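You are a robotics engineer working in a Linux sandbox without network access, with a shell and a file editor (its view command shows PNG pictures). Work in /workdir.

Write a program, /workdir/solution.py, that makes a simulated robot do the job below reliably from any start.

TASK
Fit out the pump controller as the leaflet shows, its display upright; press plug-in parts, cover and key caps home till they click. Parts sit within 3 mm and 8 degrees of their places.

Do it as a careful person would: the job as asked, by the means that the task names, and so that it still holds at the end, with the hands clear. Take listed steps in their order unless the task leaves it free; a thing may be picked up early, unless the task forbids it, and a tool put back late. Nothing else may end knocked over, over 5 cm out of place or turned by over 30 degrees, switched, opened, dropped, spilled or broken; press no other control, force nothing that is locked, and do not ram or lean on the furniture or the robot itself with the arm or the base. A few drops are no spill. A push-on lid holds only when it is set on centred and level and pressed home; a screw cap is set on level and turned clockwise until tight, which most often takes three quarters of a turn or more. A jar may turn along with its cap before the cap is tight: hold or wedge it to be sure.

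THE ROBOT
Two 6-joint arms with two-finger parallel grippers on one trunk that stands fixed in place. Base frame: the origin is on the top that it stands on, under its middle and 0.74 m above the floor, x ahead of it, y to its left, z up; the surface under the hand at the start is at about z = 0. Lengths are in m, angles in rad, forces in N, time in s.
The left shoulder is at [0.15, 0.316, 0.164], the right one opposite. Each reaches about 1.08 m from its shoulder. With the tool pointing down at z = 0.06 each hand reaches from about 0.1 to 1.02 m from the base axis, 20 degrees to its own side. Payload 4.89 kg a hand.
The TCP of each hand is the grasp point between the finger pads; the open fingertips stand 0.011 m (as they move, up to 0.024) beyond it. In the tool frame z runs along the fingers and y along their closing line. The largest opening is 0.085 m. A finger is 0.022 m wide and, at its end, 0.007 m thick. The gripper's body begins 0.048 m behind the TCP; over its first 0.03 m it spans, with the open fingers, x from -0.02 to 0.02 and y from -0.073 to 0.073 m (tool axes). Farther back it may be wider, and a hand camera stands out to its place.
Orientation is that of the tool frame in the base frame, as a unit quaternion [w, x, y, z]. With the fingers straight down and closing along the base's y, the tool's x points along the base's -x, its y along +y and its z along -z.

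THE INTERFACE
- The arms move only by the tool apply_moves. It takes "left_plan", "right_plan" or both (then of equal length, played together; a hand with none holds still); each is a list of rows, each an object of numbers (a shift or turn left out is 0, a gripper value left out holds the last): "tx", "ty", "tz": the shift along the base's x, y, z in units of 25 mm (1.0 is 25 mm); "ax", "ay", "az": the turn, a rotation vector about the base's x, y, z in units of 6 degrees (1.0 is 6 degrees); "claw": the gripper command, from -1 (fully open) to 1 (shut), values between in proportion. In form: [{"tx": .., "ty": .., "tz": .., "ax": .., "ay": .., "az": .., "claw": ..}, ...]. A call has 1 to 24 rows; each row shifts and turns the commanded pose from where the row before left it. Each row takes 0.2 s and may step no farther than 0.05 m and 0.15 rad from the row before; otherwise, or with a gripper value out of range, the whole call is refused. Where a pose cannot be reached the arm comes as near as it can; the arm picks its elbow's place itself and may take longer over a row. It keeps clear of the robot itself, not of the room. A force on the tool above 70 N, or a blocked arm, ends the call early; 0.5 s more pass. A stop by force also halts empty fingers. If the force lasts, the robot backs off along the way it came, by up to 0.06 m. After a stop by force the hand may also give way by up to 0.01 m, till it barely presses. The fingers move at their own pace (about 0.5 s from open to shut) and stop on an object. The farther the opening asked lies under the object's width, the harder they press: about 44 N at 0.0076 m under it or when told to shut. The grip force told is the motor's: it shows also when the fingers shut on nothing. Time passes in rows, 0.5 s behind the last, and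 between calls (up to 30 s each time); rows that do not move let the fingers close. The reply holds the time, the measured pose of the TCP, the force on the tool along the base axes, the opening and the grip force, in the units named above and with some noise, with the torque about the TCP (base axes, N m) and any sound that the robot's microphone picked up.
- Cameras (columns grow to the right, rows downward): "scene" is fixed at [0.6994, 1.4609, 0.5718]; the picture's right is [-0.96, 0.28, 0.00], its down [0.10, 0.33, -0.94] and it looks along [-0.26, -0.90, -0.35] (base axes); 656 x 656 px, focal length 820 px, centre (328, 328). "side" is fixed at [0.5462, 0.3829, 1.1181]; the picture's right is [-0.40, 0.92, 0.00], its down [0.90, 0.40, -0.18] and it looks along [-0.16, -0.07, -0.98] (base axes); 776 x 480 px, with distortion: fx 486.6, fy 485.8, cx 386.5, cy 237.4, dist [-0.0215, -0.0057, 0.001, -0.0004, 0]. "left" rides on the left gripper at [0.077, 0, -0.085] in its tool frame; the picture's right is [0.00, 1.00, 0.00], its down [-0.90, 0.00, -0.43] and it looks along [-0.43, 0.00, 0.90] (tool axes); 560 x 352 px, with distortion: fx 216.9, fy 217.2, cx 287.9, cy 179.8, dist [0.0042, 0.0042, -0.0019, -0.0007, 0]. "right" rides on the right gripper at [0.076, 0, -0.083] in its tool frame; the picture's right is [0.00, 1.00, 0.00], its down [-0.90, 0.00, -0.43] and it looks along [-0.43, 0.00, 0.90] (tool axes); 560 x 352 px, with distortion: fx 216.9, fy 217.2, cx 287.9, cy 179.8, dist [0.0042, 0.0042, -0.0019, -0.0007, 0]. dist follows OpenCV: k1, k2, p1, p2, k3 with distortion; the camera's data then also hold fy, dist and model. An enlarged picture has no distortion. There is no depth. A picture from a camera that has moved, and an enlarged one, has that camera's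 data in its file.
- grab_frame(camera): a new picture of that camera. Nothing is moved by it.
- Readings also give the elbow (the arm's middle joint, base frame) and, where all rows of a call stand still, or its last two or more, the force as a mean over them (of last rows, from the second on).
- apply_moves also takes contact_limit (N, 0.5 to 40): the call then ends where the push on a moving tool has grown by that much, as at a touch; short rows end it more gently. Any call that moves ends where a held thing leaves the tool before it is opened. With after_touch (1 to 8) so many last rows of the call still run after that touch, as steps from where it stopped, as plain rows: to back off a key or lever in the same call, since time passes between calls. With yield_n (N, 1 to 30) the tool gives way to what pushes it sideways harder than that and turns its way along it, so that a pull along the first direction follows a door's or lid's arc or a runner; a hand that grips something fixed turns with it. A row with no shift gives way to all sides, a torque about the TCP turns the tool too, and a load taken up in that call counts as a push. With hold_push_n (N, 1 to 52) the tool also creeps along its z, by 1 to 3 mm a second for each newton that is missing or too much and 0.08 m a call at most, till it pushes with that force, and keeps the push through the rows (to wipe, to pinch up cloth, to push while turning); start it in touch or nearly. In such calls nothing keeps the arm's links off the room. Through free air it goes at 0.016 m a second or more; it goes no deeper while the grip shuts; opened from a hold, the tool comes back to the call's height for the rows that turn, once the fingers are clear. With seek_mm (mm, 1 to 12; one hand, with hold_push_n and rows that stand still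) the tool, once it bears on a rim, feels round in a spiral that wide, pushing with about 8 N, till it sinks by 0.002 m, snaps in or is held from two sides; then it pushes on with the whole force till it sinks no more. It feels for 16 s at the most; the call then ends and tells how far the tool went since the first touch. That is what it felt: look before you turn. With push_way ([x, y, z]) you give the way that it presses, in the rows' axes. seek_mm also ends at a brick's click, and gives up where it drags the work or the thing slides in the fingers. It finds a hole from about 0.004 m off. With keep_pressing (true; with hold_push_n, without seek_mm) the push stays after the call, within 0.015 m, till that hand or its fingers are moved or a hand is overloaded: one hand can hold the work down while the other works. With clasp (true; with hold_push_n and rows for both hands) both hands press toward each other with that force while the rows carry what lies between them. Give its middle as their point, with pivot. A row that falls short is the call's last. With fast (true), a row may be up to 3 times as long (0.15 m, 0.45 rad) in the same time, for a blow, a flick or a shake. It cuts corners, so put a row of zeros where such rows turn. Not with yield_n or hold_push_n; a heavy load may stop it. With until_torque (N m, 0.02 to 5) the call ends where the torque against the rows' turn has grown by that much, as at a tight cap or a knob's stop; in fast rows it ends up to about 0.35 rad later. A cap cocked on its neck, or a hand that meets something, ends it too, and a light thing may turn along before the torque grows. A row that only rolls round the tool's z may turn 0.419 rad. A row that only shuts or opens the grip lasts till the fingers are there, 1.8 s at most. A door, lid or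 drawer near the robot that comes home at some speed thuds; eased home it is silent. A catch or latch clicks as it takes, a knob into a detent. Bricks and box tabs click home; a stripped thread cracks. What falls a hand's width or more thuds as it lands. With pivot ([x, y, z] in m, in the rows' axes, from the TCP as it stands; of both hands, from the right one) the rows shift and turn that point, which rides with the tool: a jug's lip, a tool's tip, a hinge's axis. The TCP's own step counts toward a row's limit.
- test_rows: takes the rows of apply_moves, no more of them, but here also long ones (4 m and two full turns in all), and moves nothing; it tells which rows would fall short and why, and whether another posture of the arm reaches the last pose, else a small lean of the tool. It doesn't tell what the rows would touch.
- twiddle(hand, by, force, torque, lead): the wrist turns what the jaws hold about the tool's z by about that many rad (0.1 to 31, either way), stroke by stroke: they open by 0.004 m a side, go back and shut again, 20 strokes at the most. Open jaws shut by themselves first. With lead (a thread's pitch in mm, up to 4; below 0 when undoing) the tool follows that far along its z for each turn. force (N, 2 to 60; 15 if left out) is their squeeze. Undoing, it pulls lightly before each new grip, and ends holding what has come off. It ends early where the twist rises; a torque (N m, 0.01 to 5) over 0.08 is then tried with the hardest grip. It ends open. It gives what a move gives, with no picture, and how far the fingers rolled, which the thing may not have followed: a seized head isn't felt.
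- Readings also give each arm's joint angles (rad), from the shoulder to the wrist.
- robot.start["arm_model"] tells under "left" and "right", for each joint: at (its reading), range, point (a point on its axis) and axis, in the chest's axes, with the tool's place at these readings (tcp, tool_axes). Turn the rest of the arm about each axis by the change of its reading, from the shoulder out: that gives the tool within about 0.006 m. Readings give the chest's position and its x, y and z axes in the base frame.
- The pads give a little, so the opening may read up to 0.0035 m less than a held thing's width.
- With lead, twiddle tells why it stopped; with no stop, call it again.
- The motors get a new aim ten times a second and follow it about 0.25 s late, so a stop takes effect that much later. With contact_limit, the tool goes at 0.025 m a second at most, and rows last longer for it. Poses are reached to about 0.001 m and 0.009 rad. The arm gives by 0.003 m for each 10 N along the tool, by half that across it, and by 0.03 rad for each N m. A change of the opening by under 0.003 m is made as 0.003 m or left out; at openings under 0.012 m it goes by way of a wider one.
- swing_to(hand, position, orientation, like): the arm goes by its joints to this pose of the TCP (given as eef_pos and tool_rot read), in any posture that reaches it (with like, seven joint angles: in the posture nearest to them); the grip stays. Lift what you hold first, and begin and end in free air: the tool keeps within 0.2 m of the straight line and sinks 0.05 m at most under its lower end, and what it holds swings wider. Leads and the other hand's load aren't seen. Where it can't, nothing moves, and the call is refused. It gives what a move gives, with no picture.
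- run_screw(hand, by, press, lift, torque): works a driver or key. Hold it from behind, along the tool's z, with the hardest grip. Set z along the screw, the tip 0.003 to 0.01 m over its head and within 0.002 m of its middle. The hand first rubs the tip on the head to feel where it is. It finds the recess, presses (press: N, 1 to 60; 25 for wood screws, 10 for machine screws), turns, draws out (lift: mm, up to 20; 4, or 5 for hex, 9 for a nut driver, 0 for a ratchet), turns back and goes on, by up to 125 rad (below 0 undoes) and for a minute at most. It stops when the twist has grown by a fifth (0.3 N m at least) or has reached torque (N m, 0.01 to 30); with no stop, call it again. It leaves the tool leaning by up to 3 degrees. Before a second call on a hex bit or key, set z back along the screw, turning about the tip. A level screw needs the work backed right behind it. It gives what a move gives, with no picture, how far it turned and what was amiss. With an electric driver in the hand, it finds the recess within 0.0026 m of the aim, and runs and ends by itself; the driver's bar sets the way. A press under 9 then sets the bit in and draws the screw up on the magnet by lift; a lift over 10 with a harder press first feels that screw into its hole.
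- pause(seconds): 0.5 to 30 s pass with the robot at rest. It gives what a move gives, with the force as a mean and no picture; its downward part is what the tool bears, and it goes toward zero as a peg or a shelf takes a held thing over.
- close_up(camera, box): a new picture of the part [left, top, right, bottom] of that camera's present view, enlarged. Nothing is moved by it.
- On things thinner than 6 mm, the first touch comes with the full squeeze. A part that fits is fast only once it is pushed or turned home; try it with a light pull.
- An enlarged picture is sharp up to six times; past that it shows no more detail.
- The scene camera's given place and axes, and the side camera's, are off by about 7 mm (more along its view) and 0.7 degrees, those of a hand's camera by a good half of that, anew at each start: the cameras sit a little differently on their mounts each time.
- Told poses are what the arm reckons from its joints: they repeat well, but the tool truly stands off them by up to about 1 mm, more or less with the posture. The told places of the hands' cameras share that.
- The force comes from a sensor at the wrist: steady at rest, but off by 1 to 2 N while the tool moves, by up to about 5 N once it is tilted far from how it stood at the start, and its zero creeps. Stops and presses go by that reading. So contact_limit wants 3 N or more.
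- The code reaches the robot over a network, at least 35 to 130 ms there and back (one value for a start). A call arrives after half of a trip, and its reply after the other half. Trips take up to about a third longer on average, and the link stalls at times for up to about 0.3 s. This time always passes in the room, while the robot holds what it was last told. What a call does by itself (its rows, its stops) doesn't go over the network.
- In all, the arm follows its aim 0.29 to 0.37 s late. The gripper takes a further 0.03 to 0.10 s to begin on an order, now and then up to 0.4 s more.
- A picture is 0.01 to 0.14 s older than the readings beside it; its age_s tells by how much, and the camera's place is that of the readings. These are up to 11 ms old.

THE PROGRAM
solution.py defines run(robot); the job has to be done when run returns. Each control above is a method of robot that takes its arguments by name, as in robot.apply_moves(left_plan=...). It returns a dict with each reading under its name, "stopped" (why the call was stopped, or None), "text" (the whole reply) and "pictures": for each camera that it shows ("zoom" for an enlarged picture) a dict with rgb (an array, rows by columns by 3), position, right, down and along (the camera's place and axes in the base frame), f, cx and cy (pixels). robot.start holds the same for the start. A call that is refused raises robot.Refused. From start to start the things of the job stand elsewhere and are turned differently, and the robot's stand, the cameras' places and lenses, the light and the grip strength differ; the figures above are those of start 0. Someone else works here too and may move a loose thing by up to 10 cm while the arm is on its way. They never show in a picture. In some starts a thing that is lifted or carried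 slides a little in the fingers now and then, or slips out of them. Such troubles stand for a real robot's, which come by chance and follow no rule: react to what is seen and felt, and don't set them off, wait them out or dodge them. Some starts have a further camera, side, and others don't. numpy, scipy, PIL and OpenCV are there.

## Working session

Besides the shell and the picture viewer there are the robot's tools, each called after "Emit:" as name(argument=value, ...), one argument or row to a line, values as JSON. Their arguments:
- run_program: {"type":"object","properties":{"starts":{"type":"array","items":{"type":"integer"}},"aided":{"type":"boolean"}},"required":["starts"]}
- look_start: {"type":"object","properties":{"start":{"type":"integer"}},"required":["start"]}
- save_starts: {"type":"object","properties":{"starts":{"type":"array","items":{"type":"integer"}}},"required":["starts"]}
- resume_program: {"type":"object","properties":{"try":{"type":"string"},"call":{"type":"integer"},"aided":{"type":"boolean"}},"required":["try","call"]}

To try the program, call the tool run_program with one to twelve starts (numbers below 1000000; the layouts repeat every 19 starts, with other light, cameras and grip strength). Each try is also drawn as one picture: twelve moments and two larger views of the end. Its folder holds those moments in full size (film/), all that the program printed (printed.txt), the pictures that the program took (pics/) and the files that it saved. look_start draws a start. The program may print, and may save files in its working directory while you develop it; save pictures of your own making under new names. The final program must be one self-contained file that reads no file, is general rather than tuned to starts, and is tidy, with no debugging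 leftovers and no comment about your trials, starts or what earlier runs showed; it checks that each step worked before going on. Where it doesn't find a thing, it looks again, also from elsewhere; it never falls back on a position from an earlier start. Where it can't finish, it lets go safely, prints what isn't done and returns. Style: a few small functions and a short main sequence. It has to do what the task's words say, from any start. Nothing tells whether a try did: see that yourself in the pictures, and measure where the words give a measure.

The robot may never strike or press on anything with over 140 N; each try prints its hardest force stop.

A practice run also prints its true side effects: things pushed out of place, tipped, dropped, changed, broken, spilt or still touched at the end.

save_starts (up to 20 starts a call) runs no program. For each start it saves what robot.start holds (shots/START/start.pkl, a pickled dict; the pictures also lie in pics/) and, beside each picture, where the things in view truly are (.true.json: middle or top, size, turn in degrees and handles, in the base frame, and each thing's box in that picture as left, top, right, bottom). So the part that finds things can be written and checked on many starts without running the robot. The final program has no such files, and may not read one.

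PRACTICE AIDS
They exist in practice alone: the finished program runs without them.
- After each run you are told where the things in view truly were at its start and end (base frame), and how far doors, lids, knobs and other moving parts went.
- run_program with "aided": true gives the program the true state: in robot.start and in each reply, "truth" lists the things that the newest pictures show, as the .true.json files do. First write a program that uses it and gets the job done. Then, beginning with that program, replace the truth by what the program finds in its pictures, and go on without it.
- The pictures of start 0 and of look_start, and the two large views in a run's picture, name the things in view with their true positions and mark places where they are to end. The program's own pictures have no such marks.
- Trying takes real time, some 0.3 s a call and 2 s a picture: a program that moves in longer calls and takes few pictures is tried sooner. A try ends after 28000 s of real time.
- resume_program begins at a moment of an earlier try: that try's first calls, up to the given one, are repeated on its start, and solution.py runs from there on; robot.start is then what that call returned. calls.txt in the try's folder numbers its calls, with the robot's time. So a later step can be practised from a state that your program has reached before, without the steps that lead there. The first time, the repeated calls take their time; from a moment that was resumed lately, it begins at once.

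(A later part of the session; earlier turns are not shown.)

```bash
cd /workdir && cat src/a_geometry* src/b_things*
```

```text
"""Fit out the pump controller: plug-in parts, cover and key caps, in the leaflet's order.

The hand cameras find every thing by matching a model of its edges. A part that lies on its side is
taken with a leaning hand and stood on its foot, then taken from above and pressed into its seat.
Lengths are in mm, angles in degrees, poses are 4 x 4 matrices in the robot's base frame.
"""
from collections import namedtuple
from contextlib import suppress
from functools import cache, partial
from itertools import chain, islice, pairwise, product
from operator import itemgetter

import cv2
import numpy as np
from numpy.linalg import inv, norm
from scipy.linalg import block_diag
from scipy.optimize import least_squares
from scipy.spatial.distance import cdist
from scipy.spatial.transform import Rotation

# ---------------------------------------------------------------- geometry

X, Y, Z = np.eye(3)


def unit(vectors):
    return vectors / np.maximum(norm(vectors, axis=-1, keepdims=True), 1e-9)


def frame(origin=(0, 0, 0), axes=np.eye(3)):
    pose = np.eye(4)
    pose[:3, :3], pose[:3, 3] = axes, origin
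    return pose


def shift(x=0, y=0, z=0):
    return frame((x, y, z))


def turn(axis, degrees=1):
    return frame(axes=Rotation.from_rotvec(np.radians(degrees) * np.asarray(axis)).as_matrix())


def place(pose, points):
    return points @ pose[:3, :3].T + pose[:3, 3]


def step_between(a, b):
    """The shift and the rotation vector that lead from pose a to pose b."""
    return b[:3, 3] - a[:3, 3], Rotation.from_matrix(b[:3, :3] @ a[:3, :3].T).as_rotvec(degrees=True)


def stepped(pose, move, spin):
    return frame(pose[:3, 3] + move, turn(spin)[:3, :3] @ pose[:3, :3])


def is_near(a, b, millimetres, degrees):
    move, spin = step_between(a, b)
    return norm(move) < millimetres and norm(spin) < degrees


def heading_of(pose):
    return np.degrees(np.arctan2(pose[1, 0], pose[0, 0]))


def levelled(pose):
    """The pose upright on the bench, with its place and heading kept."""
    return shift(*pose[:2, 3]) @ turn(Z, heading_of(pose))


def raised(pose, height):
    """The pose, lifted to that height if it is lower."""
    return shift(z=max(height - pose[2, 3], 0)) @ pose


def line(a, b, millimetres=40, degrees=7):
    """Poses along the straight way from a to b, without a."""
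    move, spin = step_between(a, b)
    count = int(max(norm(move) / millimetres, norm(spin) / degrees)) + 1
    return [stepped(a, move * k / count, spin * k / count) for k in range(1, count + 1)]


def ring(centre, radius, count):
    return [centre + radius * turn(Z, 360 * k / count)[:3, 0] for k in range(count)]


def block(x, y, width, depth, bottom, top, is_round=False):
    return [x, y, (bottom + top) / 2, width / 2, depth / 2, (top - bottom) / 2, is_round]


def rod(x, y, diameter, bottom, top):
    return block(x, y, diameter, diameter, bottom, top, True)


def drum(diameter, length, chamfer=1.2):
    return [rod(0, 0, diameter, chamfer, length - chamfer), rod(0, 0, diameter - 2 * chamfer, 0, length)]


def segment(a, b, pitch):
    """Samples of a straight edge, each a point and a direction."""
    count = max(2, round(norm(b - a) / pitch))
    share = (np.arange(count)[:, None] + 0.8) / (count + 0.6)
    return np.hstack([a + (b - a) * share, np.tile(unit(b - a), (count, 1))])


def outline(centre, a, b, pitch):
    """Samples of the rectangle whose half sides are the vectors a and b."""
    corners = np.array([a + b, b - a, -a - b, a - b]) + centre
    return np.vstack([segment(corners[k - 1], corners[k], pitch) for k in range(4)])


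def rectangle(x, y, width, depth, z, pitch=4):
    return outline((x, y, z), X * width / 2, Y * depth / 2, pitch)


def circle(x, y, diameter, z, pitch=3):
    angles = np.linspace(0, 2 * np.pi, max(8, round(np.pi * diameter / pitch)), endpoint=False)[:, None]
    outward = X * np.cos(angles) + Y * np.sin(angles)
    return np.hstack([outward * diameter / 2 + (x, y, z), np.cross(Z, outward)])


def rims(solid, pitch):
    """Samples of all the edges of a block or rod."""
    x, y, z, a, b, c, is_round = solid
    if is_round:
        return np.vstack([circle(x, y, 2 * a, z + side * c, pitch) for side in (-1, 1)])
    corners = [np.array([x + i * a, y + j * b, z]) for i, j in product((-1, 1), repeat=2)]
    return np.vstack([rectangle(x, y, 2 * a, 2 * b, z + side * c, pitch) for side in (-1, 1)]
                     + [segment(corner - c * Z, corner + c * Z, pitch) for corner in corners])


def beyond_box(offset, half):
    return norm(np.maximum(offset - half, 0), axis=-1) + np.minimum((offset - half).max(-1), 0)


class Shape:
    """Upright blocks and rods, and the edges by which a camera knows them."""

    def __init__(self, solids, edges=(), pitch=None):
        table = np.array(solids, float)
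        self.centres, self.halves, self.is_round = table[:, :3], table[:, 3:6], table[:, 6] > 0
        self.low, self.high = (self.centres - self.halves).min(0), (self.centres + self.halves).max(0)
        self.middle, self.size, self.pitch = (self.low + self.high) / 2, self.high - self.low, pitch
        self.edges = np.vstack([np.empty((0, 6)), *edges, *(rims(solid, pitch) for solid in table if pitch)])

    def distance(self, points):
        """How far the points lie outside the shape; negative inside."""
        found = beyond_box(np.abs(points - self.middle), self.size / 2)
        near = found < 30
        offset = np.abs(points[near][:, None] - self.centres)
        offset[..., 0] = np.where(self.is_round, np.hypot(offset[..., 0], offset[..., 1]), offset[..., 0])
        offset[..., 1] *= ~self.is_round
        found[near] = beyond_box(offset, self.halves).min(-1)
        return found

    def hides(self, points, eye, margin=-0.15):
        """Whether the shape lies between each point and the eye."""
        start, way, halves = points[:, None] - self.centres, (eye - points)[:, None] + 1e-9, self.halves + margin
        near, far = np.sort([(-halves - start) / way, (halves - start) / way], axis=0)
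        a, b = (way[..., :2] ** 2).sum(-1), (start[..., :2] * way[..., :2]).sum(-1)
        root = np.sqrt(np.maximum(b * b - a * ((start[..., :2] ** 2).sum(-1) - halves[:, 0] ** 2), 0))
        enter = np.maximum(near.max(-1), np.where(self.is_round, (-b - root) / a, 0))
        leave = np.minimum(far.min(-1), np.where(self.is_round, (-b + root) / a, 1))
        return (np.maximum(enter, 0) < np.minimum(leave, 1)).any(1)

    def edges_from(self, eye):
        """The edge samples that show from the eye, the flanks of the rods included."""
        found = [self.edges]
        for centre, half in zip(self.centres[self.is_round], self.halves[self.is_round]) if self.pitch else ():
            across = unit(np.cross(Z, eye - centre)) * half[0]
            found += [segment(flank - half[2] * Z, flank + half[2] * Z, self.pitch)
                      for flank in (centre - across, centre + across)]
        found = np.vstack(found)
        return found[~self.hides(found[:, :3], eye)]

    def skin(self, spacing):
        """Points spread over the surface of each solid."""
        found = []
        for centre, half, is_round in zip(self.centres, self.halves, self.is_round):
            cube = np.array(list(product(*(np.linspace(-1, 1, int(2 * size / spacing) + 2) for size in half))))
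            cube = cube[np.abs(cube).max(1) == 1]
            if is_round:
                cube[:, :2] /= np.maximum(norm(cube[:, :2], axis=1, keepdims=True), 1)
            found.append(centre + half * cube)
        return np.vstack(found)


# ---------------------------------------------------------------- the things of the job

STUB = 9  # length of the end that goes into a socket
BOARD = 21  # height of a seated foot over the bench
KEYS = {"black": 75, "white": 57, "yellow": 39, "red": 21}  # x of the key stems
KEY_ROW = -34
TINTS = {"mat": (-0.19, 0.09), "grey": (-0.04, 0.02), "red": (0.6, 0), "orange": (0.5, -0.5), "yellow": (0.08, -0.7),
         "green": (-0.55, -0.35), "blue": (-0.42, 0.5), "purple": (0.2, 0.45)}  # log of red and blue over green


class Thing:
    """Anything on the bench. Its frame stands in the middle of its foot, z up; pose is None until it is seen."""

    def __init__(self, name, shape, colours=(), pose=None):
        self.name, self.shape, self.colours, self.pose = name, shape, colours, pose
        self.rests, self.seat, self.sign, self.pockets = [np.eye(4)], np.eye(4), None, []
        self.span = 1.8 * shape.size.max() + 30  # height of a picture that shows it well
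        self.headings = np.arange(0, 360, 5 if self.span > 200 else 7.5)  # those at which it is looked for

    def distance(self, points):
        return self.shape.distance(place(inv(self.pose), points))

    def centre(self):
        return place(self.pose, self.shape.middle)


class Part(Thing):
    """A thing to be fitted.

    seat: its pose in the housing. hold: how far over its foot the fingertips reach when it is pressed in.
    jaw: its width there. sign: if it has a half-turned twin of the same outline, light points and dark points
    of one face, that face's normal, and the half turn. rests: how it may lie, the upright way first.
    turns: the headings from which it can be taken from above. twins: those that leave it the same.
    """

    def __init__(self, name, shape, colours, seat, hold, jaw, sign=None, is_round=False):
        super().__init__(name, shape, colours)
        self.seat, self.hold, self.jaw, self.sign = seat, hold, jaw, sign
        self.is_round, self.clicks, self.is_fitted = is_round, True, False
        self.tried = []  # the tool's poses at which it has been reached for
        self.rests = [self.resting(up) for up in ((Z, X, -Z) if is_round else (Z, X, -X, Y, -Y, -Z))]
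        self.turns = [turn(Z, heading) for heading in range(0, 360, 15 if is_round else 180)]
        self.twins = self.turns if is_round or not sign else self.turns[:1]

    @property
    def lying(self):
        return [rest @ twin for rest in self.rests[1:-1] for twin in self.twins]

    def resting(self, up):
        """Its pose on the bench, over the origin, with that axis of its own upward."""
        side = np.roll(np.abs(up), 1)
        pose = frame(axes=[side, np.cross(up, side), up])
        return shift(*(Z * (self.shape.size @ np.abs(up)) / 2 - place(pose, self.shape.middle))) @ pose

    def nearest_rest(self, pose):
        return max((rest @ twin for rest in self.rests for twin in self.twins), key=lambda rest: rest[2, :3] @ pose[2, :3])


def half_turn(axis, about):
    return frame(about) @ turn(axis, 180) @ frame(-np.asarray(about))


def plug_in(name, colour, size, stub, seat, marks=()):
    """A body on a stub; marks (y, z, width, height) are the label or the wire holes on its broad faces."""
    thick, wide, long = size
    edges = [outline((side * thick / 2, y, z), Y * w / 2, Z * h / 2, 2) for side in (-1, 1) for y, z, w, h in marks]
    shape = Shape([block(0, 0, *stub, 0, STUB), block(0, 0, thick, wide, STUB, long)], edges, pitch=2)
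    return Part(name, shape, [colour], shift(*seat[:2], BOARD) @ turn(Z, seat[2]), 15.5, thick)


def terminal_plug(colour, poles, stub, y):
    holes = [(5.2 * k - 2.6 * (poles - 1), 16.4, 3.3, 5.1) for k in range(poles)]
    return plug_in(f"{colour} plug", colour, (14, 5 * poles + 4, 29), stub, (-68, y, 0), holes)


def capacitor():
    shape = Shape(drum(28, 55), [circle(0, 0, 21.7, 55), circle(0, 0, 28, 40), circle(0, 0, 28, 45.6)], pitch=3)
    sign = (circle(0, 0, 24, 55)[:, :3], circle(0, 0, 10, 55)[:, :3], Z, half_turn(X, shape.middle))
    part = Part("capacitor", shape, ["grey", "black"], shift(z=BOARD), 38, 28, sign, is_round=True)
    part.clicks = False  # it stands loose in its ring
    return part


def display():
    shape = Shape([block(0, 0, 8, 24, 0, STUB), block(0, 0, 30, 50, STUB, 33)],
                  [rectangle(3.35, 0, 17.7, 44, 33, 2)], pitch=3)
    row = np.array([(0, y, 33) for y in (-20, -18, -16, 16, 18, 20)])
    sign = (row + 6.8 * X, row - 6.8 * X, Z, half_turn(Z, shape.middle))
    return Part("display", shape, ["black"], shift(52, 24, BOARD) @ turn(Z, 90), 19, 30, sign)


def cover():
    marks = [(52, 24, 45, 25), (-54, 0, 51, 33.3), (48, -48, 71.5, 11), (0, 0, 176, 116)]
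    edges = [rectangle(*mark, 32) for mark in marks] + [circle(x, KEY_ROW, 13.8, 32) for x in KEYS.values()]
    shape = Shape([block(0, 0, 176, 116, 0, 32), rod(0, 0, 40, 32, 53)], edges + [circle(0, 0, 40, 52)])
    part = Part("cover", shape, ["grey"], shift(z=28), 36, 40, is_round=True)
    part.rests = part.twins = [np.eye(4)]
    return part


def key_cap(colour):
    shape = Shape(drum(12, 26), pitch=2)
    sign = (circle(0, 0, 8.2, 0)[:, :3], circle(0, 0, 1.5, 0)[:, :3], -Z, half_turn(X, shape.middle))
    seat = shift(KEYS[colour], KEY_ROW, 44)
    return Part(f"{colour} key cap", shape, [colour.replace("white", "grey")], seat, 19.5, 12, sign, is_round=True)


def parts_in_order():
    return [
        terminal_plug("grey", 2, (7, 11), -31),
        terminal_plug("orange", 3, (8, 15), 0),
        terminal_plug("green", 4, (8, 20), 33),
        plug_in("blue relay", "blue", (13, 21, 27), (7, 17), (-35, -31, 0), [(0, 18, 16.4, 8.5)]),
        plug_in("flow module", "purple", (12, 16, 27), (5, 12), (-35, 0, 0), [(0, 18, 11.4, 8.6)]),
        plug_in("black relay", "black", (14, 29, 33), (9, 24), (-35, 31, 0), [(0, 21.3, 24.6, 14.4)]),
        plug_in("yellow fuse", "yellow", (12, 18, 25), (5, 14), (-2, -39, 90)),
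        plug_in("red fuse", "red", (12, 22, 25), (5, 18), (0, 39, 90)),
        capacitor(),
        display(),
        cover(),
        *(key_cap(colour) for colour in KEYS),
    ]


def housing():
    """The housing in its jig; x points away from the cable glands, y toward the leaflet."""
    sockets = [(-68, 33, 13.6, 25.6), (-68, 0, 13.6, 20.6), (-68, -31, 12.6, 16.6), (-35, 31, 14.6, 29.6),
               (-35, 0, 10.6, 17.6), (-35, -31, 12.6, 22.6), (0, 39, 23.6, 10.6), (-2, -39, 19.6, 10.6),
               (52, 24, 29.6, 13.6)]
    solids = [block(0, 0, 206.4, 146.2, 0, 8), block(0, 0, 176, 116, 0, 20), block(0, 0, 200, 30, 0, 16),
              block(0, 0, 30, 140, 0, 16), rod(0, 0, 35, 20, 31.7)]
    for side in (-1, 1):
        solids += [block(side * 85.5, 0, 5, 116, 0, 30), block(0, side * 55.5, 176, 5, 0, 30),
                   block(side * 84.4, 0, 2.7, 111.5, 30, 34), block(0, side * 54.4, 171.5, 2.7, 30, 34),
                   block(-95.5, side * 29, 15, 16, 8, 26)]
    solids += [block(*socket, 20, 30) for socket in sockets] + [rod(x, KEY_ROW, 4.4, 20, 52) for x in KEYS.values()]
    edges = [rectangle(*socket, 30) for socket in sockets] + [circle(0, 0, 35, 31.7), circle(0, 0, 28.6, 30.7)]
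    return Thing("housing", Shape(solids, edges + [rectangle(0, 0, 206.4, 146.2, 8, 8)]), [*TINTS][1:] + ["black"])


def holder(colour, size, pockets):
    edges = [rectangle(0, 0, *size, 14, 6)] + [rectangle(*pocket, 14, 6) for pocket in pockets]
    thing = Thing(f"{colour} holder", Shape([block(0, 0, *size, 0, 14)], edges), [colour])
    thing.pockets = [(np.array([x, y, 4]), np.sort(mouth)) for x, y, *mouth in pockets]
    return thing


def leaflet():
    """Its frame lies in the leaning front board."""
    panels = [(x, z, 49, 42.7) for x in (-150.6, -50.2, 50.2, 150.6) for z in (140, 228)]
    panels += [(-100.4, 52.5, 99, 42.2), (100.4, 52.5, 99, 42.2), (104, 46.5, 53, 34.5), (0, 151.5, 210, 151.5)]
    edges = [outline(x * X + z * Z, a * X, b * Z, 15) for x, z, a, b in panels]
    thing = Thing("leaflet", Shape([block(0, 50, 420, 100, 0, 303)], edges), ["grey"])
    thing.rests = [shift(y=-73) @ turn(X, -29)]
    return thing


def furnishings():
    return [
        leaflet(),
        holder("black", (144, 152), [(-48, 48, 9.3, 21.4), (0, 48, 9.3, 16.4), (48, 48, 8.3, 12.4), (-48, -6, 10.3, 25.4),
                                     (0, -6, 6.3, 13.4), (48, -6, 8.3, 18.4), (-30, -56, 19.4, 6.6), (30, -56, 15.4, 6.6)]),
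        holder("grey", (172, 100), [(-38, 24, 25.6, 9.8), (44, 24, 29.8, 29.8)] + [(x, -26, 14, 14) for x in (-66, -22, 22, 66)]),
    ]


BACK_WALL = Shape([block(0, 500, 3000, 200, -100, 900)])  # in the housing's frame
ARM_BASE = Shape([rod(0, 0, 160, 0, 250)])
MAST = Shape([rod(0, 0, 100, 0, 60), block(0, 0, 140, 60, 60, 105), rod(-76, 0, 76, 90, 110), block(-35, 0, 50, 36, 60, 1000)])
```

```bash
cd /workdir && cat src/c_vision* src/d_arm*
```

```text
# ---------------------------------------------------------------- seeing

RESTING = np.array([8, 8, 0.3, 0.3, 0.3, 8])  # how far a guessed pose may be off: shifts, then turns
LEVEL = np.array([8, 8, 8, 0.7, 0.7, 8])
LOOSE = np.array([8, 8, 4, 6, 6, 8])
HELD = np.array([0.5, 3, 0.3, 8, 1, 1])  # in the camera's axes
MARKED = 0.2  # least log contrast of a sign
score_of = itemgetter(1)


class Sight:
    """What a hand camera takes in from its told pose; blinds are the (shape, pose) pairs that may hide something."""

    def __init__(self, camera, told, lens, blinds):
        self.camera, self.told, self.blinds = camera, told, blinds
        self.focal, self.principal = lens["f"], np.array([lens["cx"], lens["cy"]]) - 0.5
        self.size = np.array(lens["rgb"].shape[1::-1])

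    @property
    def pose(self):
        return self.told @ self.camera.mount

    @property
    def eye(self):
        return self.pose[:3, 3]

    def pixels(self, points):
        local = place(inv(self.pose), points)
        return local[..., :2] * self.focal / np.maximum(local[..., 2:], 1) + self.principal

    def pixel_size(self, point):
        return max(place(inv(self.pose), point)[2], 1) / self.focal

    def at_height(self, points, height):
        """Where the lines of sight through the points have that height."""
        return points + (self.eye - points) * (height - points[:, 2:]) / (self.eye[2] - points[:, 2:])

    def shows(self, points, but=None):
        pixels = self.pixels(points)
        seen = ((pixels > 6) & (pixels < self.size - 7)).all(1)
        for shape, pose in self.blinds:
            if shape is not but:
                seen[seen] = ~shape.hides(place(inv(pose), points[seen]), place(inv(pose), self.eye), 0.3)
        return seen

    def edges(self, shape, pose):
        """Points and directions of the shape's edges that face the camera."""
        edges = shape.edges_from(place(inv(pose), self.eye))
        return place(pose, edges[:, :3]), edges[:, 3:] @ pose[:3, :3].T

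    def share_in_view(self, shape, pose):
        """How much of the shape's near side is in the picture and hidden by nothing."""
        points = self.edges(shape, pose)[0]
        return self.shows(points, shape).sum() / max(len(points), 1)

    def box(self, point, span):
        """The part of the view that has the point in its middle and is about span high there."""
        half = np.round(self.size / 2 * np.clip(span / self.pixel_size(point) / self.size[1], 1 / 6, 1))
        middle = np.clip(np.round(self.pixels(point)), half, self.size - half)
        return [int(value) for value in (*(middle - half), *(middle + half))]


class View(Sight):
    """One picture of a hand camera."""

    def __init__(self, sight, picture):
        super().__init__(sight.camera, sight.told, picture, sight.blinds)
        self.rgb = cv2.GaussianBlur(picture["rgb"].astype(np.float32), (0, 0), 0.8)
        self.grain = np.median(norm(self.rgb[2:] - self.rgb[:-2], axis=2)) / 2

    def sample(self, image, points):
        """The image's values where the points lie in the picture, 0 outside it."""
        pixels = np.clip(self.pixels(points), -9, 9999).astype(np.float32)
        return cv2.remap(image, pixels.reshape(len(points), -1, 2), None, cv2.INTER_LINEAR).reshape(
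            points.shape[:-1] + image.shape[2:])

    def edge_field(self, blur):
        """For each pixel the direction of the edge there, as a doubled angle, weak edges fading out."""
        smooth = cv2.GaussianBlur(self.rgb, (0, 0), max(blur / 3, 0.5))
        gradient = np.gradient(smooth, axis=0) - 1j * np.gradient(smooth, axis=1)
        doubled = (gradient ** 2).sum(2)
        doubled /= np.abs(doubled) + (self.grain + 12 / max(blur, 2)) ** 2
        return cv2.GaussianBlur(np.dstack([doubled.real, doubled.imag]).astype(np.float32), (0, 0), blur / 2)

    def colour_map(self, colours):
        """1 where the picture has one of the named colours, judged against the mat's."""
        logs = np.log(self.rgb + 20) - np.log(self.camera.mat + 20)
        tint, shade = logs[..., [0, 2]] - logs[..., [1]] + TINTS["mat"], logs.mean(2)
        nearest = np.argmin([norm(tint - known, axis=2) for known in TINTS.values()], axis=0)
        maps = {colour: nearest == k for k, colour in enumerate(TINTS)}
        maps["black"] = maps["grey"] & (shade < -0.45) | maps["mat"] & (shade < -0.75)
        maps["grey"] &= shade > -0.6
        maps["mat"] &= shade > -0.75
        return np.any([maps[colour] for colour in colours], axis=0).astype(np.float32)

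    def mat_colour(self):
        """The commonest light blue of the picture."""
        rgb = self.rgb.reshape(-1, 3)
        rgb = rgb[(rgb[:, 1] > 70) & (rgb[:, 2] > 1.03 * rgb[:, 0]) & (rgb[:, 2] < 250)]
        tint = np.log((rgb[:, [0, 2]] + 20) / (rgb[:, [1]] + 20))
        usual = norm(tint - np.median(tint, axis=0), axis=1)
        return np.median(rgb[usual <= np.median(usual)], axis=0)


def match_edges(view, shape, pose, reach):
    """Edge points of the model, the way across each, and how far that way the picture has its edge (or NaN)."""
    points, along = view.edges(shape, pose)
    seen = view.shows(points, but=shape)
    points, along = points[seen], along[seen]
    across = unit(np.cross(points - view.eye, along))
    if not len(points):
        return points, across, np.empty(0)
    step = 0.7 * view.pixel_size(points.mean(0))
    count = max(round(reach / step), 4) + 2
    offsets = np.arange(-count, count + 1) * step
    comb = points[:, None] + offsets[:, None] * across[:, None]
    profile = np.mean([view.sample(view.rgb, comb + k * step * along[:, None]) for k in (-3, 0, 3)], axis=0)
    slope = norm(profile[:, 2:] - profile[:, :-2], axis=2) / 1.4
    before, here, after, offsets = slope[:, :-2], slope[:, 1:-1], slope[:, 2:], offsets[2:-2]
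    is_edge = (here >= before) & (here > after) & (here > 1.5 * view.grain + 0.8)
    merit = is_edge * np.sqrt(here) * np.exp(-(offsets / offsets[-1]) ** 2)
    exact = offsets + step * (before - after) / np.minimum(2 * (before - 2 * here + after), -1e-6)
    return points, across, np.where(is_edge.any(1), exact[np.arange(len(points)), merit.argmax(1)], np.nan)


def fit(views, shape, guess, slack, reach, axes=np.eye(3)):
    """The pose near the guess at which the shape's edges lie best on those of the views."""
    axes = block_diag(axes, axes)
    pose, moved, prior = guess, np.zeros(6), axes / slack ** 2 @ axes.T
    for reach in np.geomspace(reach, max(reach / 6, 0.8), 4):
        pivot, table = place(pose, shape.middle), []
        for view in views:
            points, across, offset = match_edges(view, shape, pose, reach)
            weight = 2 / (0.2 + view.pixel_size(pivot)) ** 2 / (1 + len(points)) ** 0.4 + np.zeros(len(points))
            table.append(np.column_stack([across, np.radians(np.cross(points - pivot, across)), offset, weight]))
        table, step = np.vstack(table), np.zeros(6)
        rows, offsets, weights = np.split(table[np.isfinite(table[:, 6])], [6, 7], axis=1)
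        for spread in np.geomspace(reach / 2, reach / 5, 4):
            weighted = (rows * weights / (1 + ((offsets - rows @ step[:, None]) / spread) ** 2)).T
            step = np.linalg.solve(weighted @ rows + prior, weighted @ offsets[:, 0] - prior @ moved)
        pose, moved = frame(pivot + step[:3]) @ turn(step[3:]) @ frame(-pivot) @ pose, moved + step
    return pose


def agreement(view, shape, pose, least=0.3):
    """The share of the model's visible edges that the picture has; less if under the least share is visible."""
    tolerance = 0.4 + 0.8 * view.pixel_size(place(pose, shape.middle))
    offset = match_edges(view, shape, pose, 2 * tolerance)[2]
    return (np.abs(offset) < tolerance).sum() / max(len(offset), least * len(shape.edges))


def search(view, thing, rest, spot, reach):
    """Rough poses round the spot, the best two among its headings."""
    shape, step = thing.shape, max(reach / 11, 1)
    grid = np.array(list(product(np.arange(-11, 12) * step, repeat=2)))
    grid = grid[norm(grid, axis=1) <= reach] @ [X, Y]
    field = view.edge_field(1.2 * step / view.pixel_size(spot))
    results, stride = [], len(shape.edges) // 200 + 1
    for heading in thing.headings:
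        pose = shift(*spot[:2]) @ turn(Z, heading) @ rest
        points, along = (part[::stride] for part in view.edges(shape, pose))
        doubled = np.exp(2j * np.angle((view.pixels(points + along) - view.pixels(points)) @ [1, 1j]))
        scores = (view.sample(field, grid[:, None] + points) @ [1, 1j] / doubled).real.sum(1)
        scores /= max(len(points), 0.4 * len(shape.edges) / stride)
        results.append((scores.max(), frame(grid[scores.argmax()]) @ pose))
    scores = np.array([score for score, _ in results])
    peaks = scores * (scores >= np.roll(scores, 1)) * (scores >= np.roll(scores, -1))
    return [results[k][1] for k in np.argsort(-peaks)[:2]]


def facing(sight, thing, pose):
    """How squarely the camera faces the thing's sign, as a cosine."""
    _, dark, normal, _ = thing.sign
    return unit(sight.eye - place(pose, dark[0])) @ pose[:3, :3] @ normal


def oriented(views, thing, pose):
    """The pose or its half-turned twin, if the pictures show that the twin has the sign in the right place."""
    if not thing.sign:
        return pose
    *marks, _, half = thing.sign
    evidence = 0
    for view, (twin, side) in product(views, [(pose, 1), (pose @ half, -1)]):
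        points = [place(twin, mark) for mark in marks]
        if view.shows(points[1], thing.shape).all():
            light, dark = (np.median(view.sample(view.rgb, each).sum(1)) + 15 for each in points)
            evidence += side * max(facing(view, thing, twin) - 0.3, 0) * (np.log(light / dark) - MARKED)
    return pose if evidence >= 0 else pose @ half


def colour_share(view, thing, pose):
    """How much of the thing's visible surface has its colours; in the shade, grey looks like the mat."""
    shape = thing.shape
    skin = shape.skin(shape.size.max() / 7)
    skin = skin[~shape.hides(skin, place(inv(pose), view.eye))]
    points = place(pose, shape.middle + 0.85 * (skin - shape.middle))
    return view.sample(view.colour_map(thing.colours + ["mat"] * ("grey" in thing.colours)), points).mean()


def isolation(view, shape, pose):
    """How much of the picture just round the shape is bare mat, known things left aside."""
    points, along = view.edges(shape, pose)
    across = 2.5 * unit(np.cross(points - view.eye, along))
    beside = np.vstack([points + across, points - across])
    beyond = beside + 150 * unit(beside - view.eye)
    is_free = view.shows(beyond, shape) & ~shape.hides(place(inv(pose), beyond), place(inv(pose), view.eye), 1.5)
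    return (view.sample(view.colour_map(["mat"]), beside) @ is_free + 3) / (is_free.sum() + 3)


def likeness(view, thing, pose):
    """From 0 to 1, how well the picture shows the thing at that pose."""
    score = agreement(view, thing.shape, pose)
    if isinstance(thing, Part) and score > 0.5:
        shares = view.share_in_view(thing.shape, pose), isolation(view, thing.shape, pose), colour_share(view, thing, pose)
        score *= np.minimum(np.add(shares, (0.35, 0.2, 0.45)), 1).prod()
    return score


def recognise(view, thing, spot, reach, rests, slack):
    """The thing's likeliest pose near the spot, and how alike it is to the picture."""
    poses = [oriented([view], thing, fit([view], thing.shape, guess, slack, max(reach / 6, 2.5)))
             for rest in rests for guess in search(view, thing, rest, spot, reach)]
    return max(((pose, likeness(view, thing, pose)) for pose in poses), key=score_of)


def likely_spots(view, thing):
    """Where the picture has a patch of the thing's colours and size, the likeliest first."""
    span = np.arange(-480, 481, 3.0)
    grid = np.dstack(np.meshgrid(view.eye[0] + span, view.eye[1] + span, 10.0)).reshape(len(span), -1, 3)
    inner, outer = np.sort(thing.shape.size)[1] / 9, np.sort(thing.shape.size)[1] / 3 + 2
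    own, mat = (view.sample(view.colour_map(colours), grid) for colours in (thing.colours, ["mat"]))
    patch = cv2.GaussianBlur(own, (0, 0), inner) - cv2.GaussianBlur(own, (0, 0), outer)
    patch *= 0.3 + cv2.GaussianBlur(mat, (0, 0), outer)
    is_peak = (patch > 0.04) & (patch == cv2.dilate(patch, np.ones((int(3 * inner) + 5,) * 2)))
    spots = grid[is_peak][np.argsort(-patch[is_peak])]
    return view.at_height(spots, np.mean([place(rest, thing.shape.middle)[2] for rest in thing.rests[:2]]))


# ---------------------------------------------------------------- the arms

DOWN = turn(Y, 180)
CAMERA_BODY = np.array([80, 0, -97])  # in the tool's frame
MIDDLE = np.array([400, 0, 0])  # of the bench, between the arms
ALOFT = 110  # with the TCP this high, hand and load pass over all loose things


class Mishap(Exception):
    """A step did not go as planned; another try may."""


def fingertip(opening):
    """How far the fingertips stand beyond the TCP."""
    return np.sqrt(57.5 ** 2 - (opening / 2 - 5.7) ** 2) - 33


def gripper(opening):
    """Its shape in the tool's frame: body, linkage and fingers."""
    tip = fingertip(opening)
    solids = [rod(0, 0, 80, -200, -72), block(-45, 0, 22, 34, -112, -72)]
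    for width, share, back, front in [(126, 0.26, 104, 70), (96, 0.64, 70, 58), (74, 0.88, 58, 46)]:
        solids.append(block(0, 0, 39, width + share * opening, tip - back, tip - front))
    for side, (width, thickness, back, front) in product((-1, 1), [(22, 7, 38, 0), (16, 12, 38, 7), (30, 26, 46, 36)]):
        solids.append(block(0, side * (opening + thickness) / 2, width, thickness, tip - back, tip - front))
    return Shape(solids)


@cache
def gripper_skin(opening):
    """Points on the gripper; they lie closest along the edges of the fingers."""
    tip = fingertip(opening)
    fingers = [rims(block(0, side * (opening + 7) / 2, 22, 7, tip - 30, tip), 2.5)[:, :3] for side in (-1, 1)]
    return np.vstack([gripper(opening).skin(15), *fingers])


class Camera:
    """A hand camera: its told place on the tool, the correction to that, and the mat's colour in its pictures."""

    def __init__(self, picture, tool):
        axes = Rotation.from_matrix(np.column_stack([picture["right"], picture["down"], picture["along"]]))
        self.on_tool = inv(tool) @ frame(1000 * np.asarray(picture["position"]), axes.as_matrix())
        self.lens, self.mount, self.mat = picture, np.eye(4), None


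class Arm:
    """One arm: its readings, where its links lie for a pose of the tool, and its moves."""

    UPPER, FORE, SHOULDER, OFFSET, KNUCKLE, WRIST = 425, 392, 138, 134, 100, 242
    RADII = np.array([75, 64] + [62] * 5 + [58] + [46] * 6 + [46] * 4 + [22])
    NEAR_BASE = 7  # so many of these balls make up the base and the upper arm

    def __init__(self, robot, side):
        self.robot, self.side, self.sense = robot, side, 1 if side == "left" else -1
        self.base = 1000 * np.add(robot.start["arm_model"][side]["point"][0], robot.start["chest position"])
        self.read(robot.start)
        self.camera = Camera(robot.start["pictures"][side], self.pose)
        self.aim = self.pose  # the commanded pose
        self.part, self.held = None, None  # the part in the fingers, and its pose in the tool's frame

    def read(self, reply):
        w, x, y, z = reply[f"{self.side}_tool_rot"]
        self.pose = frame(1000 * np.array(reply[f"{self.side}_eef_pos"]), Rotation.from_quat([x, y, z, w]).as_matrix())
        self.opening = 1000 * reply[f"{self.side}_width"]
        self.heard_click = any(sound in str(reply.get("heard")) for sound in ("snap", "click"))

    def bearing(self, point):
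        return np.degrees(np.arctan2(point[1] - self.base[1], point[0] - self.base[0]))

    def stance(self, bearing, radius, height):
        """The tool pointing down at that place round the arm's base, its camera toward the base."""
        return shift(*self.base[:2], height) @ turn(Z, bearing) @ shift(x=radius) @ DOWN

    def plane(self, positions, pointing):
        """For tool positions and directions: the wrist's middle, the normal of the arm's plane, the wrist's axis."""
        wrist = positions - self.WRIST * pointing
        out = wrist - self.base
        heading = np.arctan2(out[:, 1], out[:, 0]) + self.sense * np.arcsin(
            self.OFFSET / np.maximum(norm(out[:, :2], axis=1), self.OFFSET))
        normal = Y * np.cos(heading)[:, None] - X * np.sin(heading)[:, None]
        return wrist, normal, unit(np.cross(pointing, normal))

    def rolls(self, tools):
        """The last joint's angle."""
        axis = self.plane(tools[:, :3, 3], tools[:, :3, 2])[2]
        return np.degrees(np.arctan2((axis * tools[:, :3, 1]).sum(1), -(axis * tools[:, :3, 0]).sum(1)))

    def links(self, tools):
        """Centres of the balls that stand for the links, and whether the joints allow each pose."""
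        wrist, normal, axis = self.plane(tools[:, :3, 3], tools[:, :3, 2])
        aside, knuckle = -self.sense * normal, wrist - self.KNUCKLE * axis
        end = knuckle - self.OFFSET * aside - self.base
        span = norm(end, axis=1, keepdims=True)
        along = (self.UPPER ** 2 - self.FORE ** 2 + span ** 2) / (2 * span)
        rise = np.sqrt(np.maximum(self.UPPER ** 2 - along ** 2, 0))
        elbow, base = self.base + (along * end + rise * np.cross(end, normal)) / span, self.base + 0 * end
        balls = [base * (1, 1, 0.3), base, *(np.linspace(base, elbow, 5) + self.SHOULDER * aside),
                 *np.linspace(elbow, base + end, 7), *np.linspace(base + end, knuckle, 3)[1:], wrist,
                 wrist + 60 * tools[:, :3, 2], (tools @ [*CAMERA_BODY, 1])[:, :3]]
        allowed = (span[:, 0] > 150) & (span[:, 0] < self.UPPER + self.FORE - 15) & (np.abs(self.rolls(tools)) < 168)
        return np.stack(balls, 1), allowed & (norm((wrist - self.base)[:, :2], axis=1) > self.OFFSET + 30)

    def distance(self, points, tool=None):
        """How far the points are from this arm and its hand."""
        tool = self.pose if tool is None else tool
        balls = np.vstack([self.links(tool[None])[0][0], place(tool, np.outer([-110, -50, 0], Z))])
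        return (cdist(points.reshape(-1, 3), balls) - [*self.RADII, 55, 75, 50]).min(1).reshape(points.shape[:-1])

    def room(self, tools, opening, obstacles, spare=0, load=np.empty((0, 3))):
        """For each pose, the least gap from the arm, its hand and its load to the obstacles, margins taken off."""
        tools, skin = np.array(tools), gripper_skin(round(opening))
        margins = np.maximum(np.clip(0.12 * (fingertip(opening) - skin[:, 2]), 1, 10), spare)
        margins = np.concatenate([margins, np.full(len(load), spare), self.RADII[self.NEAR_BASE:] + 10])
        hand = np.vstack([skin, load]) @ tools[:, :3, :3].transpose(0, 2, 1) + tools[:, None, :3, 3]
        balls, allowed = self.links(tools)
        points = np.concatenate([hand, balls[:, self.NEAR_BASE:]], axis=1)
        gaps = np.min([points[..., 2] + 2] + [obstacle.distance(points) for obstacle in obstacles], axis=0) - margins
        front = np.concatenate([hand[:, ::5], balls[:, -1:]], axis=1)
        own = norm(front[:, :, None] - balls[:, None, :-5], axis=3) - self.RADII[:-5] - 25
        return np.where(allowed, np.minimum(gaps.min(1), own.min((1, 2))), -np.inf)

    def swing(self, a, b):
        """Poses from a to b that go round the arm's base and roll the wrist within its range."""
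        ends = np.array([a, b])
        out = ends[:, :3, 3] - self.base
        ends = np.column_stack([np.arctan2(out[:, 1], out[:, 0]), norm(out[:, :2], axis=1), ends[:, 2, 3],
                                np.radians(self.rolls(ends)), ends[:, :3, 2]])

        def poses(count):
            bearing, radius, height, roll, *pointing = np.linspace(*ends, count + 1).T[..., None]
            positions = self.base * (1, 1, 0) + radius * (X * np.cos(bearing) + Y * np.sin(bearing)) + height * Z
            pointing = unit(np.hstack(pointing))
            back = -self.plane(positions, pointing)[2]
            sideways = back * np.cos(roll) + np.cross(pointing, back) * np.sin(roll)
            return [frame(p, np.column_stack([x, np.cross(z, x), z])) for p, x, z in zip(positions, sideways, pointing)]

        steps = [step_between(*pair) for pair in pairwise(poses(4))]
        return poses(int(4 * max(max(norm(move) / 44, norm(spin) / 7.5) for move, spin in steps)) + 1)[1:]

    def detours(self, start, end):
        """Ways round an obstacle, as poses to go by: with the arm drawn in, or turned toward the open middle."""
        def drawn_in(point):
            return self.stance(self.bearing(point), 420, 0)

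        def turned(tool):
            angle = np.clip(self.bearing(MIDDLE) - self.bearing(tool[:3, 3]), -30, 30)
            return frame(self.base) @ turn(Z, angle) @ frame(-self.base) @ tool

        return [[], [drawn_in(start[:3, 3])], [drawn_in(end[:3, 3])], [drawn_in(MIDDLE)], [turned(start), turned(end)],
                [turned(start), drawn_in(MIDDLE), turned(end)]]

    def crossing(self, start, end, room):
        """A clear way from start to end: up, across, down."""
        squeezed = min(room([start])[0] - 1, 0)
        for height in (ALOFT, 140, 180, 260, 380, 75, 0):
            ways = [[raised(pose, height) for pose in (start, *by, end)] for by in self.detours(start, end)]
            up, down = line(start, ways[0][0]), line(ways[0][-1], end)
            for corners in ways if room(up).min() > squeezed and room(down).min() > 0 else ():
                if room(corners, spare=12).min() > 0:
                    across = [pose for pair in pairwise(corners) for pose in self.swing(*pair)]
                    if room(across, spare=12).min() > 0:
                        return up + across + down

    def route(self, start, end, room):
        """A clear way from start to end, with a slant at both ends if they lie in tight places."""
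        def way_out(tool):
            ways = [line(tool, frame(aside) @ tool, 12) for aside in ring(70 * Z, 130, 12)]
            return max(ways, key=lambda way: (min(room(way).min(), 0), room(way[-1:])[0]))

        if room([end])[0] <= 0:
            return None
        if way := self.crossing(start, end, room):
            return way
        out, back = way_out(start), way_out(end)[::-1]
        way = room(out + back).min() > min(room([start])[0], 0) and self.crossing(out[-1], back[0], room)
        return out[3::4] + way + back[::4] + [end] if way else None

    def rows(self, poses):
        steps = [step_between(*pair) for pair in pairwise([self.aim, *poses])]
        return [dict(zip(("tx", "ty", "tz", "ax", "ay", "az"), np.round([*move / 25, *spin / 6], 5).tolist()))
                for move, spin in steps]

    def accepts(self, poses):
        """Whether the robot itself finds that it can go through these poses."""
        picked = [poses[k] for k in np.unique(np.linspace(0, len(poses) - 1, 24).round().astype(int))]
        return not self.robot.test_rows(**{f"{self.side}_plan": self.rows(picked)}).get(f"{self.side} hand would fall short")

    def send(self, poses, claw=(), **options):
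        """Play one row for each pose; tells why they were stopped, if they were."""
        for first in range(0, len(poses), 24):
            rows = [row | dict(claw) for row in self.rows(poses[first:first + 24])]
            try:
                reply = self.robot.apply_moves(**{f"{self.side}_plan": rows}, **options)
            except self.robot.Refused as refusal:
                raise Mishap(str(refusal)) from refusal
            self.read(reply)
            self.aim = self.pose if reply["stopped"] else poses[first:first + 24][-1]
            if reply["stopped"]:
                return reply["stopped"]

    def follow(self, poses):
        """Go through the poses, and make up for what is missing at the last one."""
        for _ in range(2):
            poses = [pose for pair in pairwise([self.aim, *poses]) for pose in line(*pair, 49, 8.5)]
            if stop := self.send(poses + poses[-1:]):
                raise Mishap(stop)
            if is_near(self.pose, poses[-1], 3, 1.5):
                return
            self.aim, poses = self.pose, poses[-1:]
        raise Mishap("the arm fell short")

    def feel(self, goal, force, pace=4):
        """Go straight toward the goal until something is touched; tells whether it was."""
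        return bool(self.send(line(self.aim, goal, pace), contact_limit=force))

    def press(self, force, **options):
        """Push along the fingers with that force; tells whether something clicked."""
        self.send([self.aim] * 10, hold_push_n=force, **options)
        return self.heard_click

    def grip(self, opening):
        self.send([self.aim], claw={"claw": float(np.clip(1 - opening / 42.5, -1, 1))})
```

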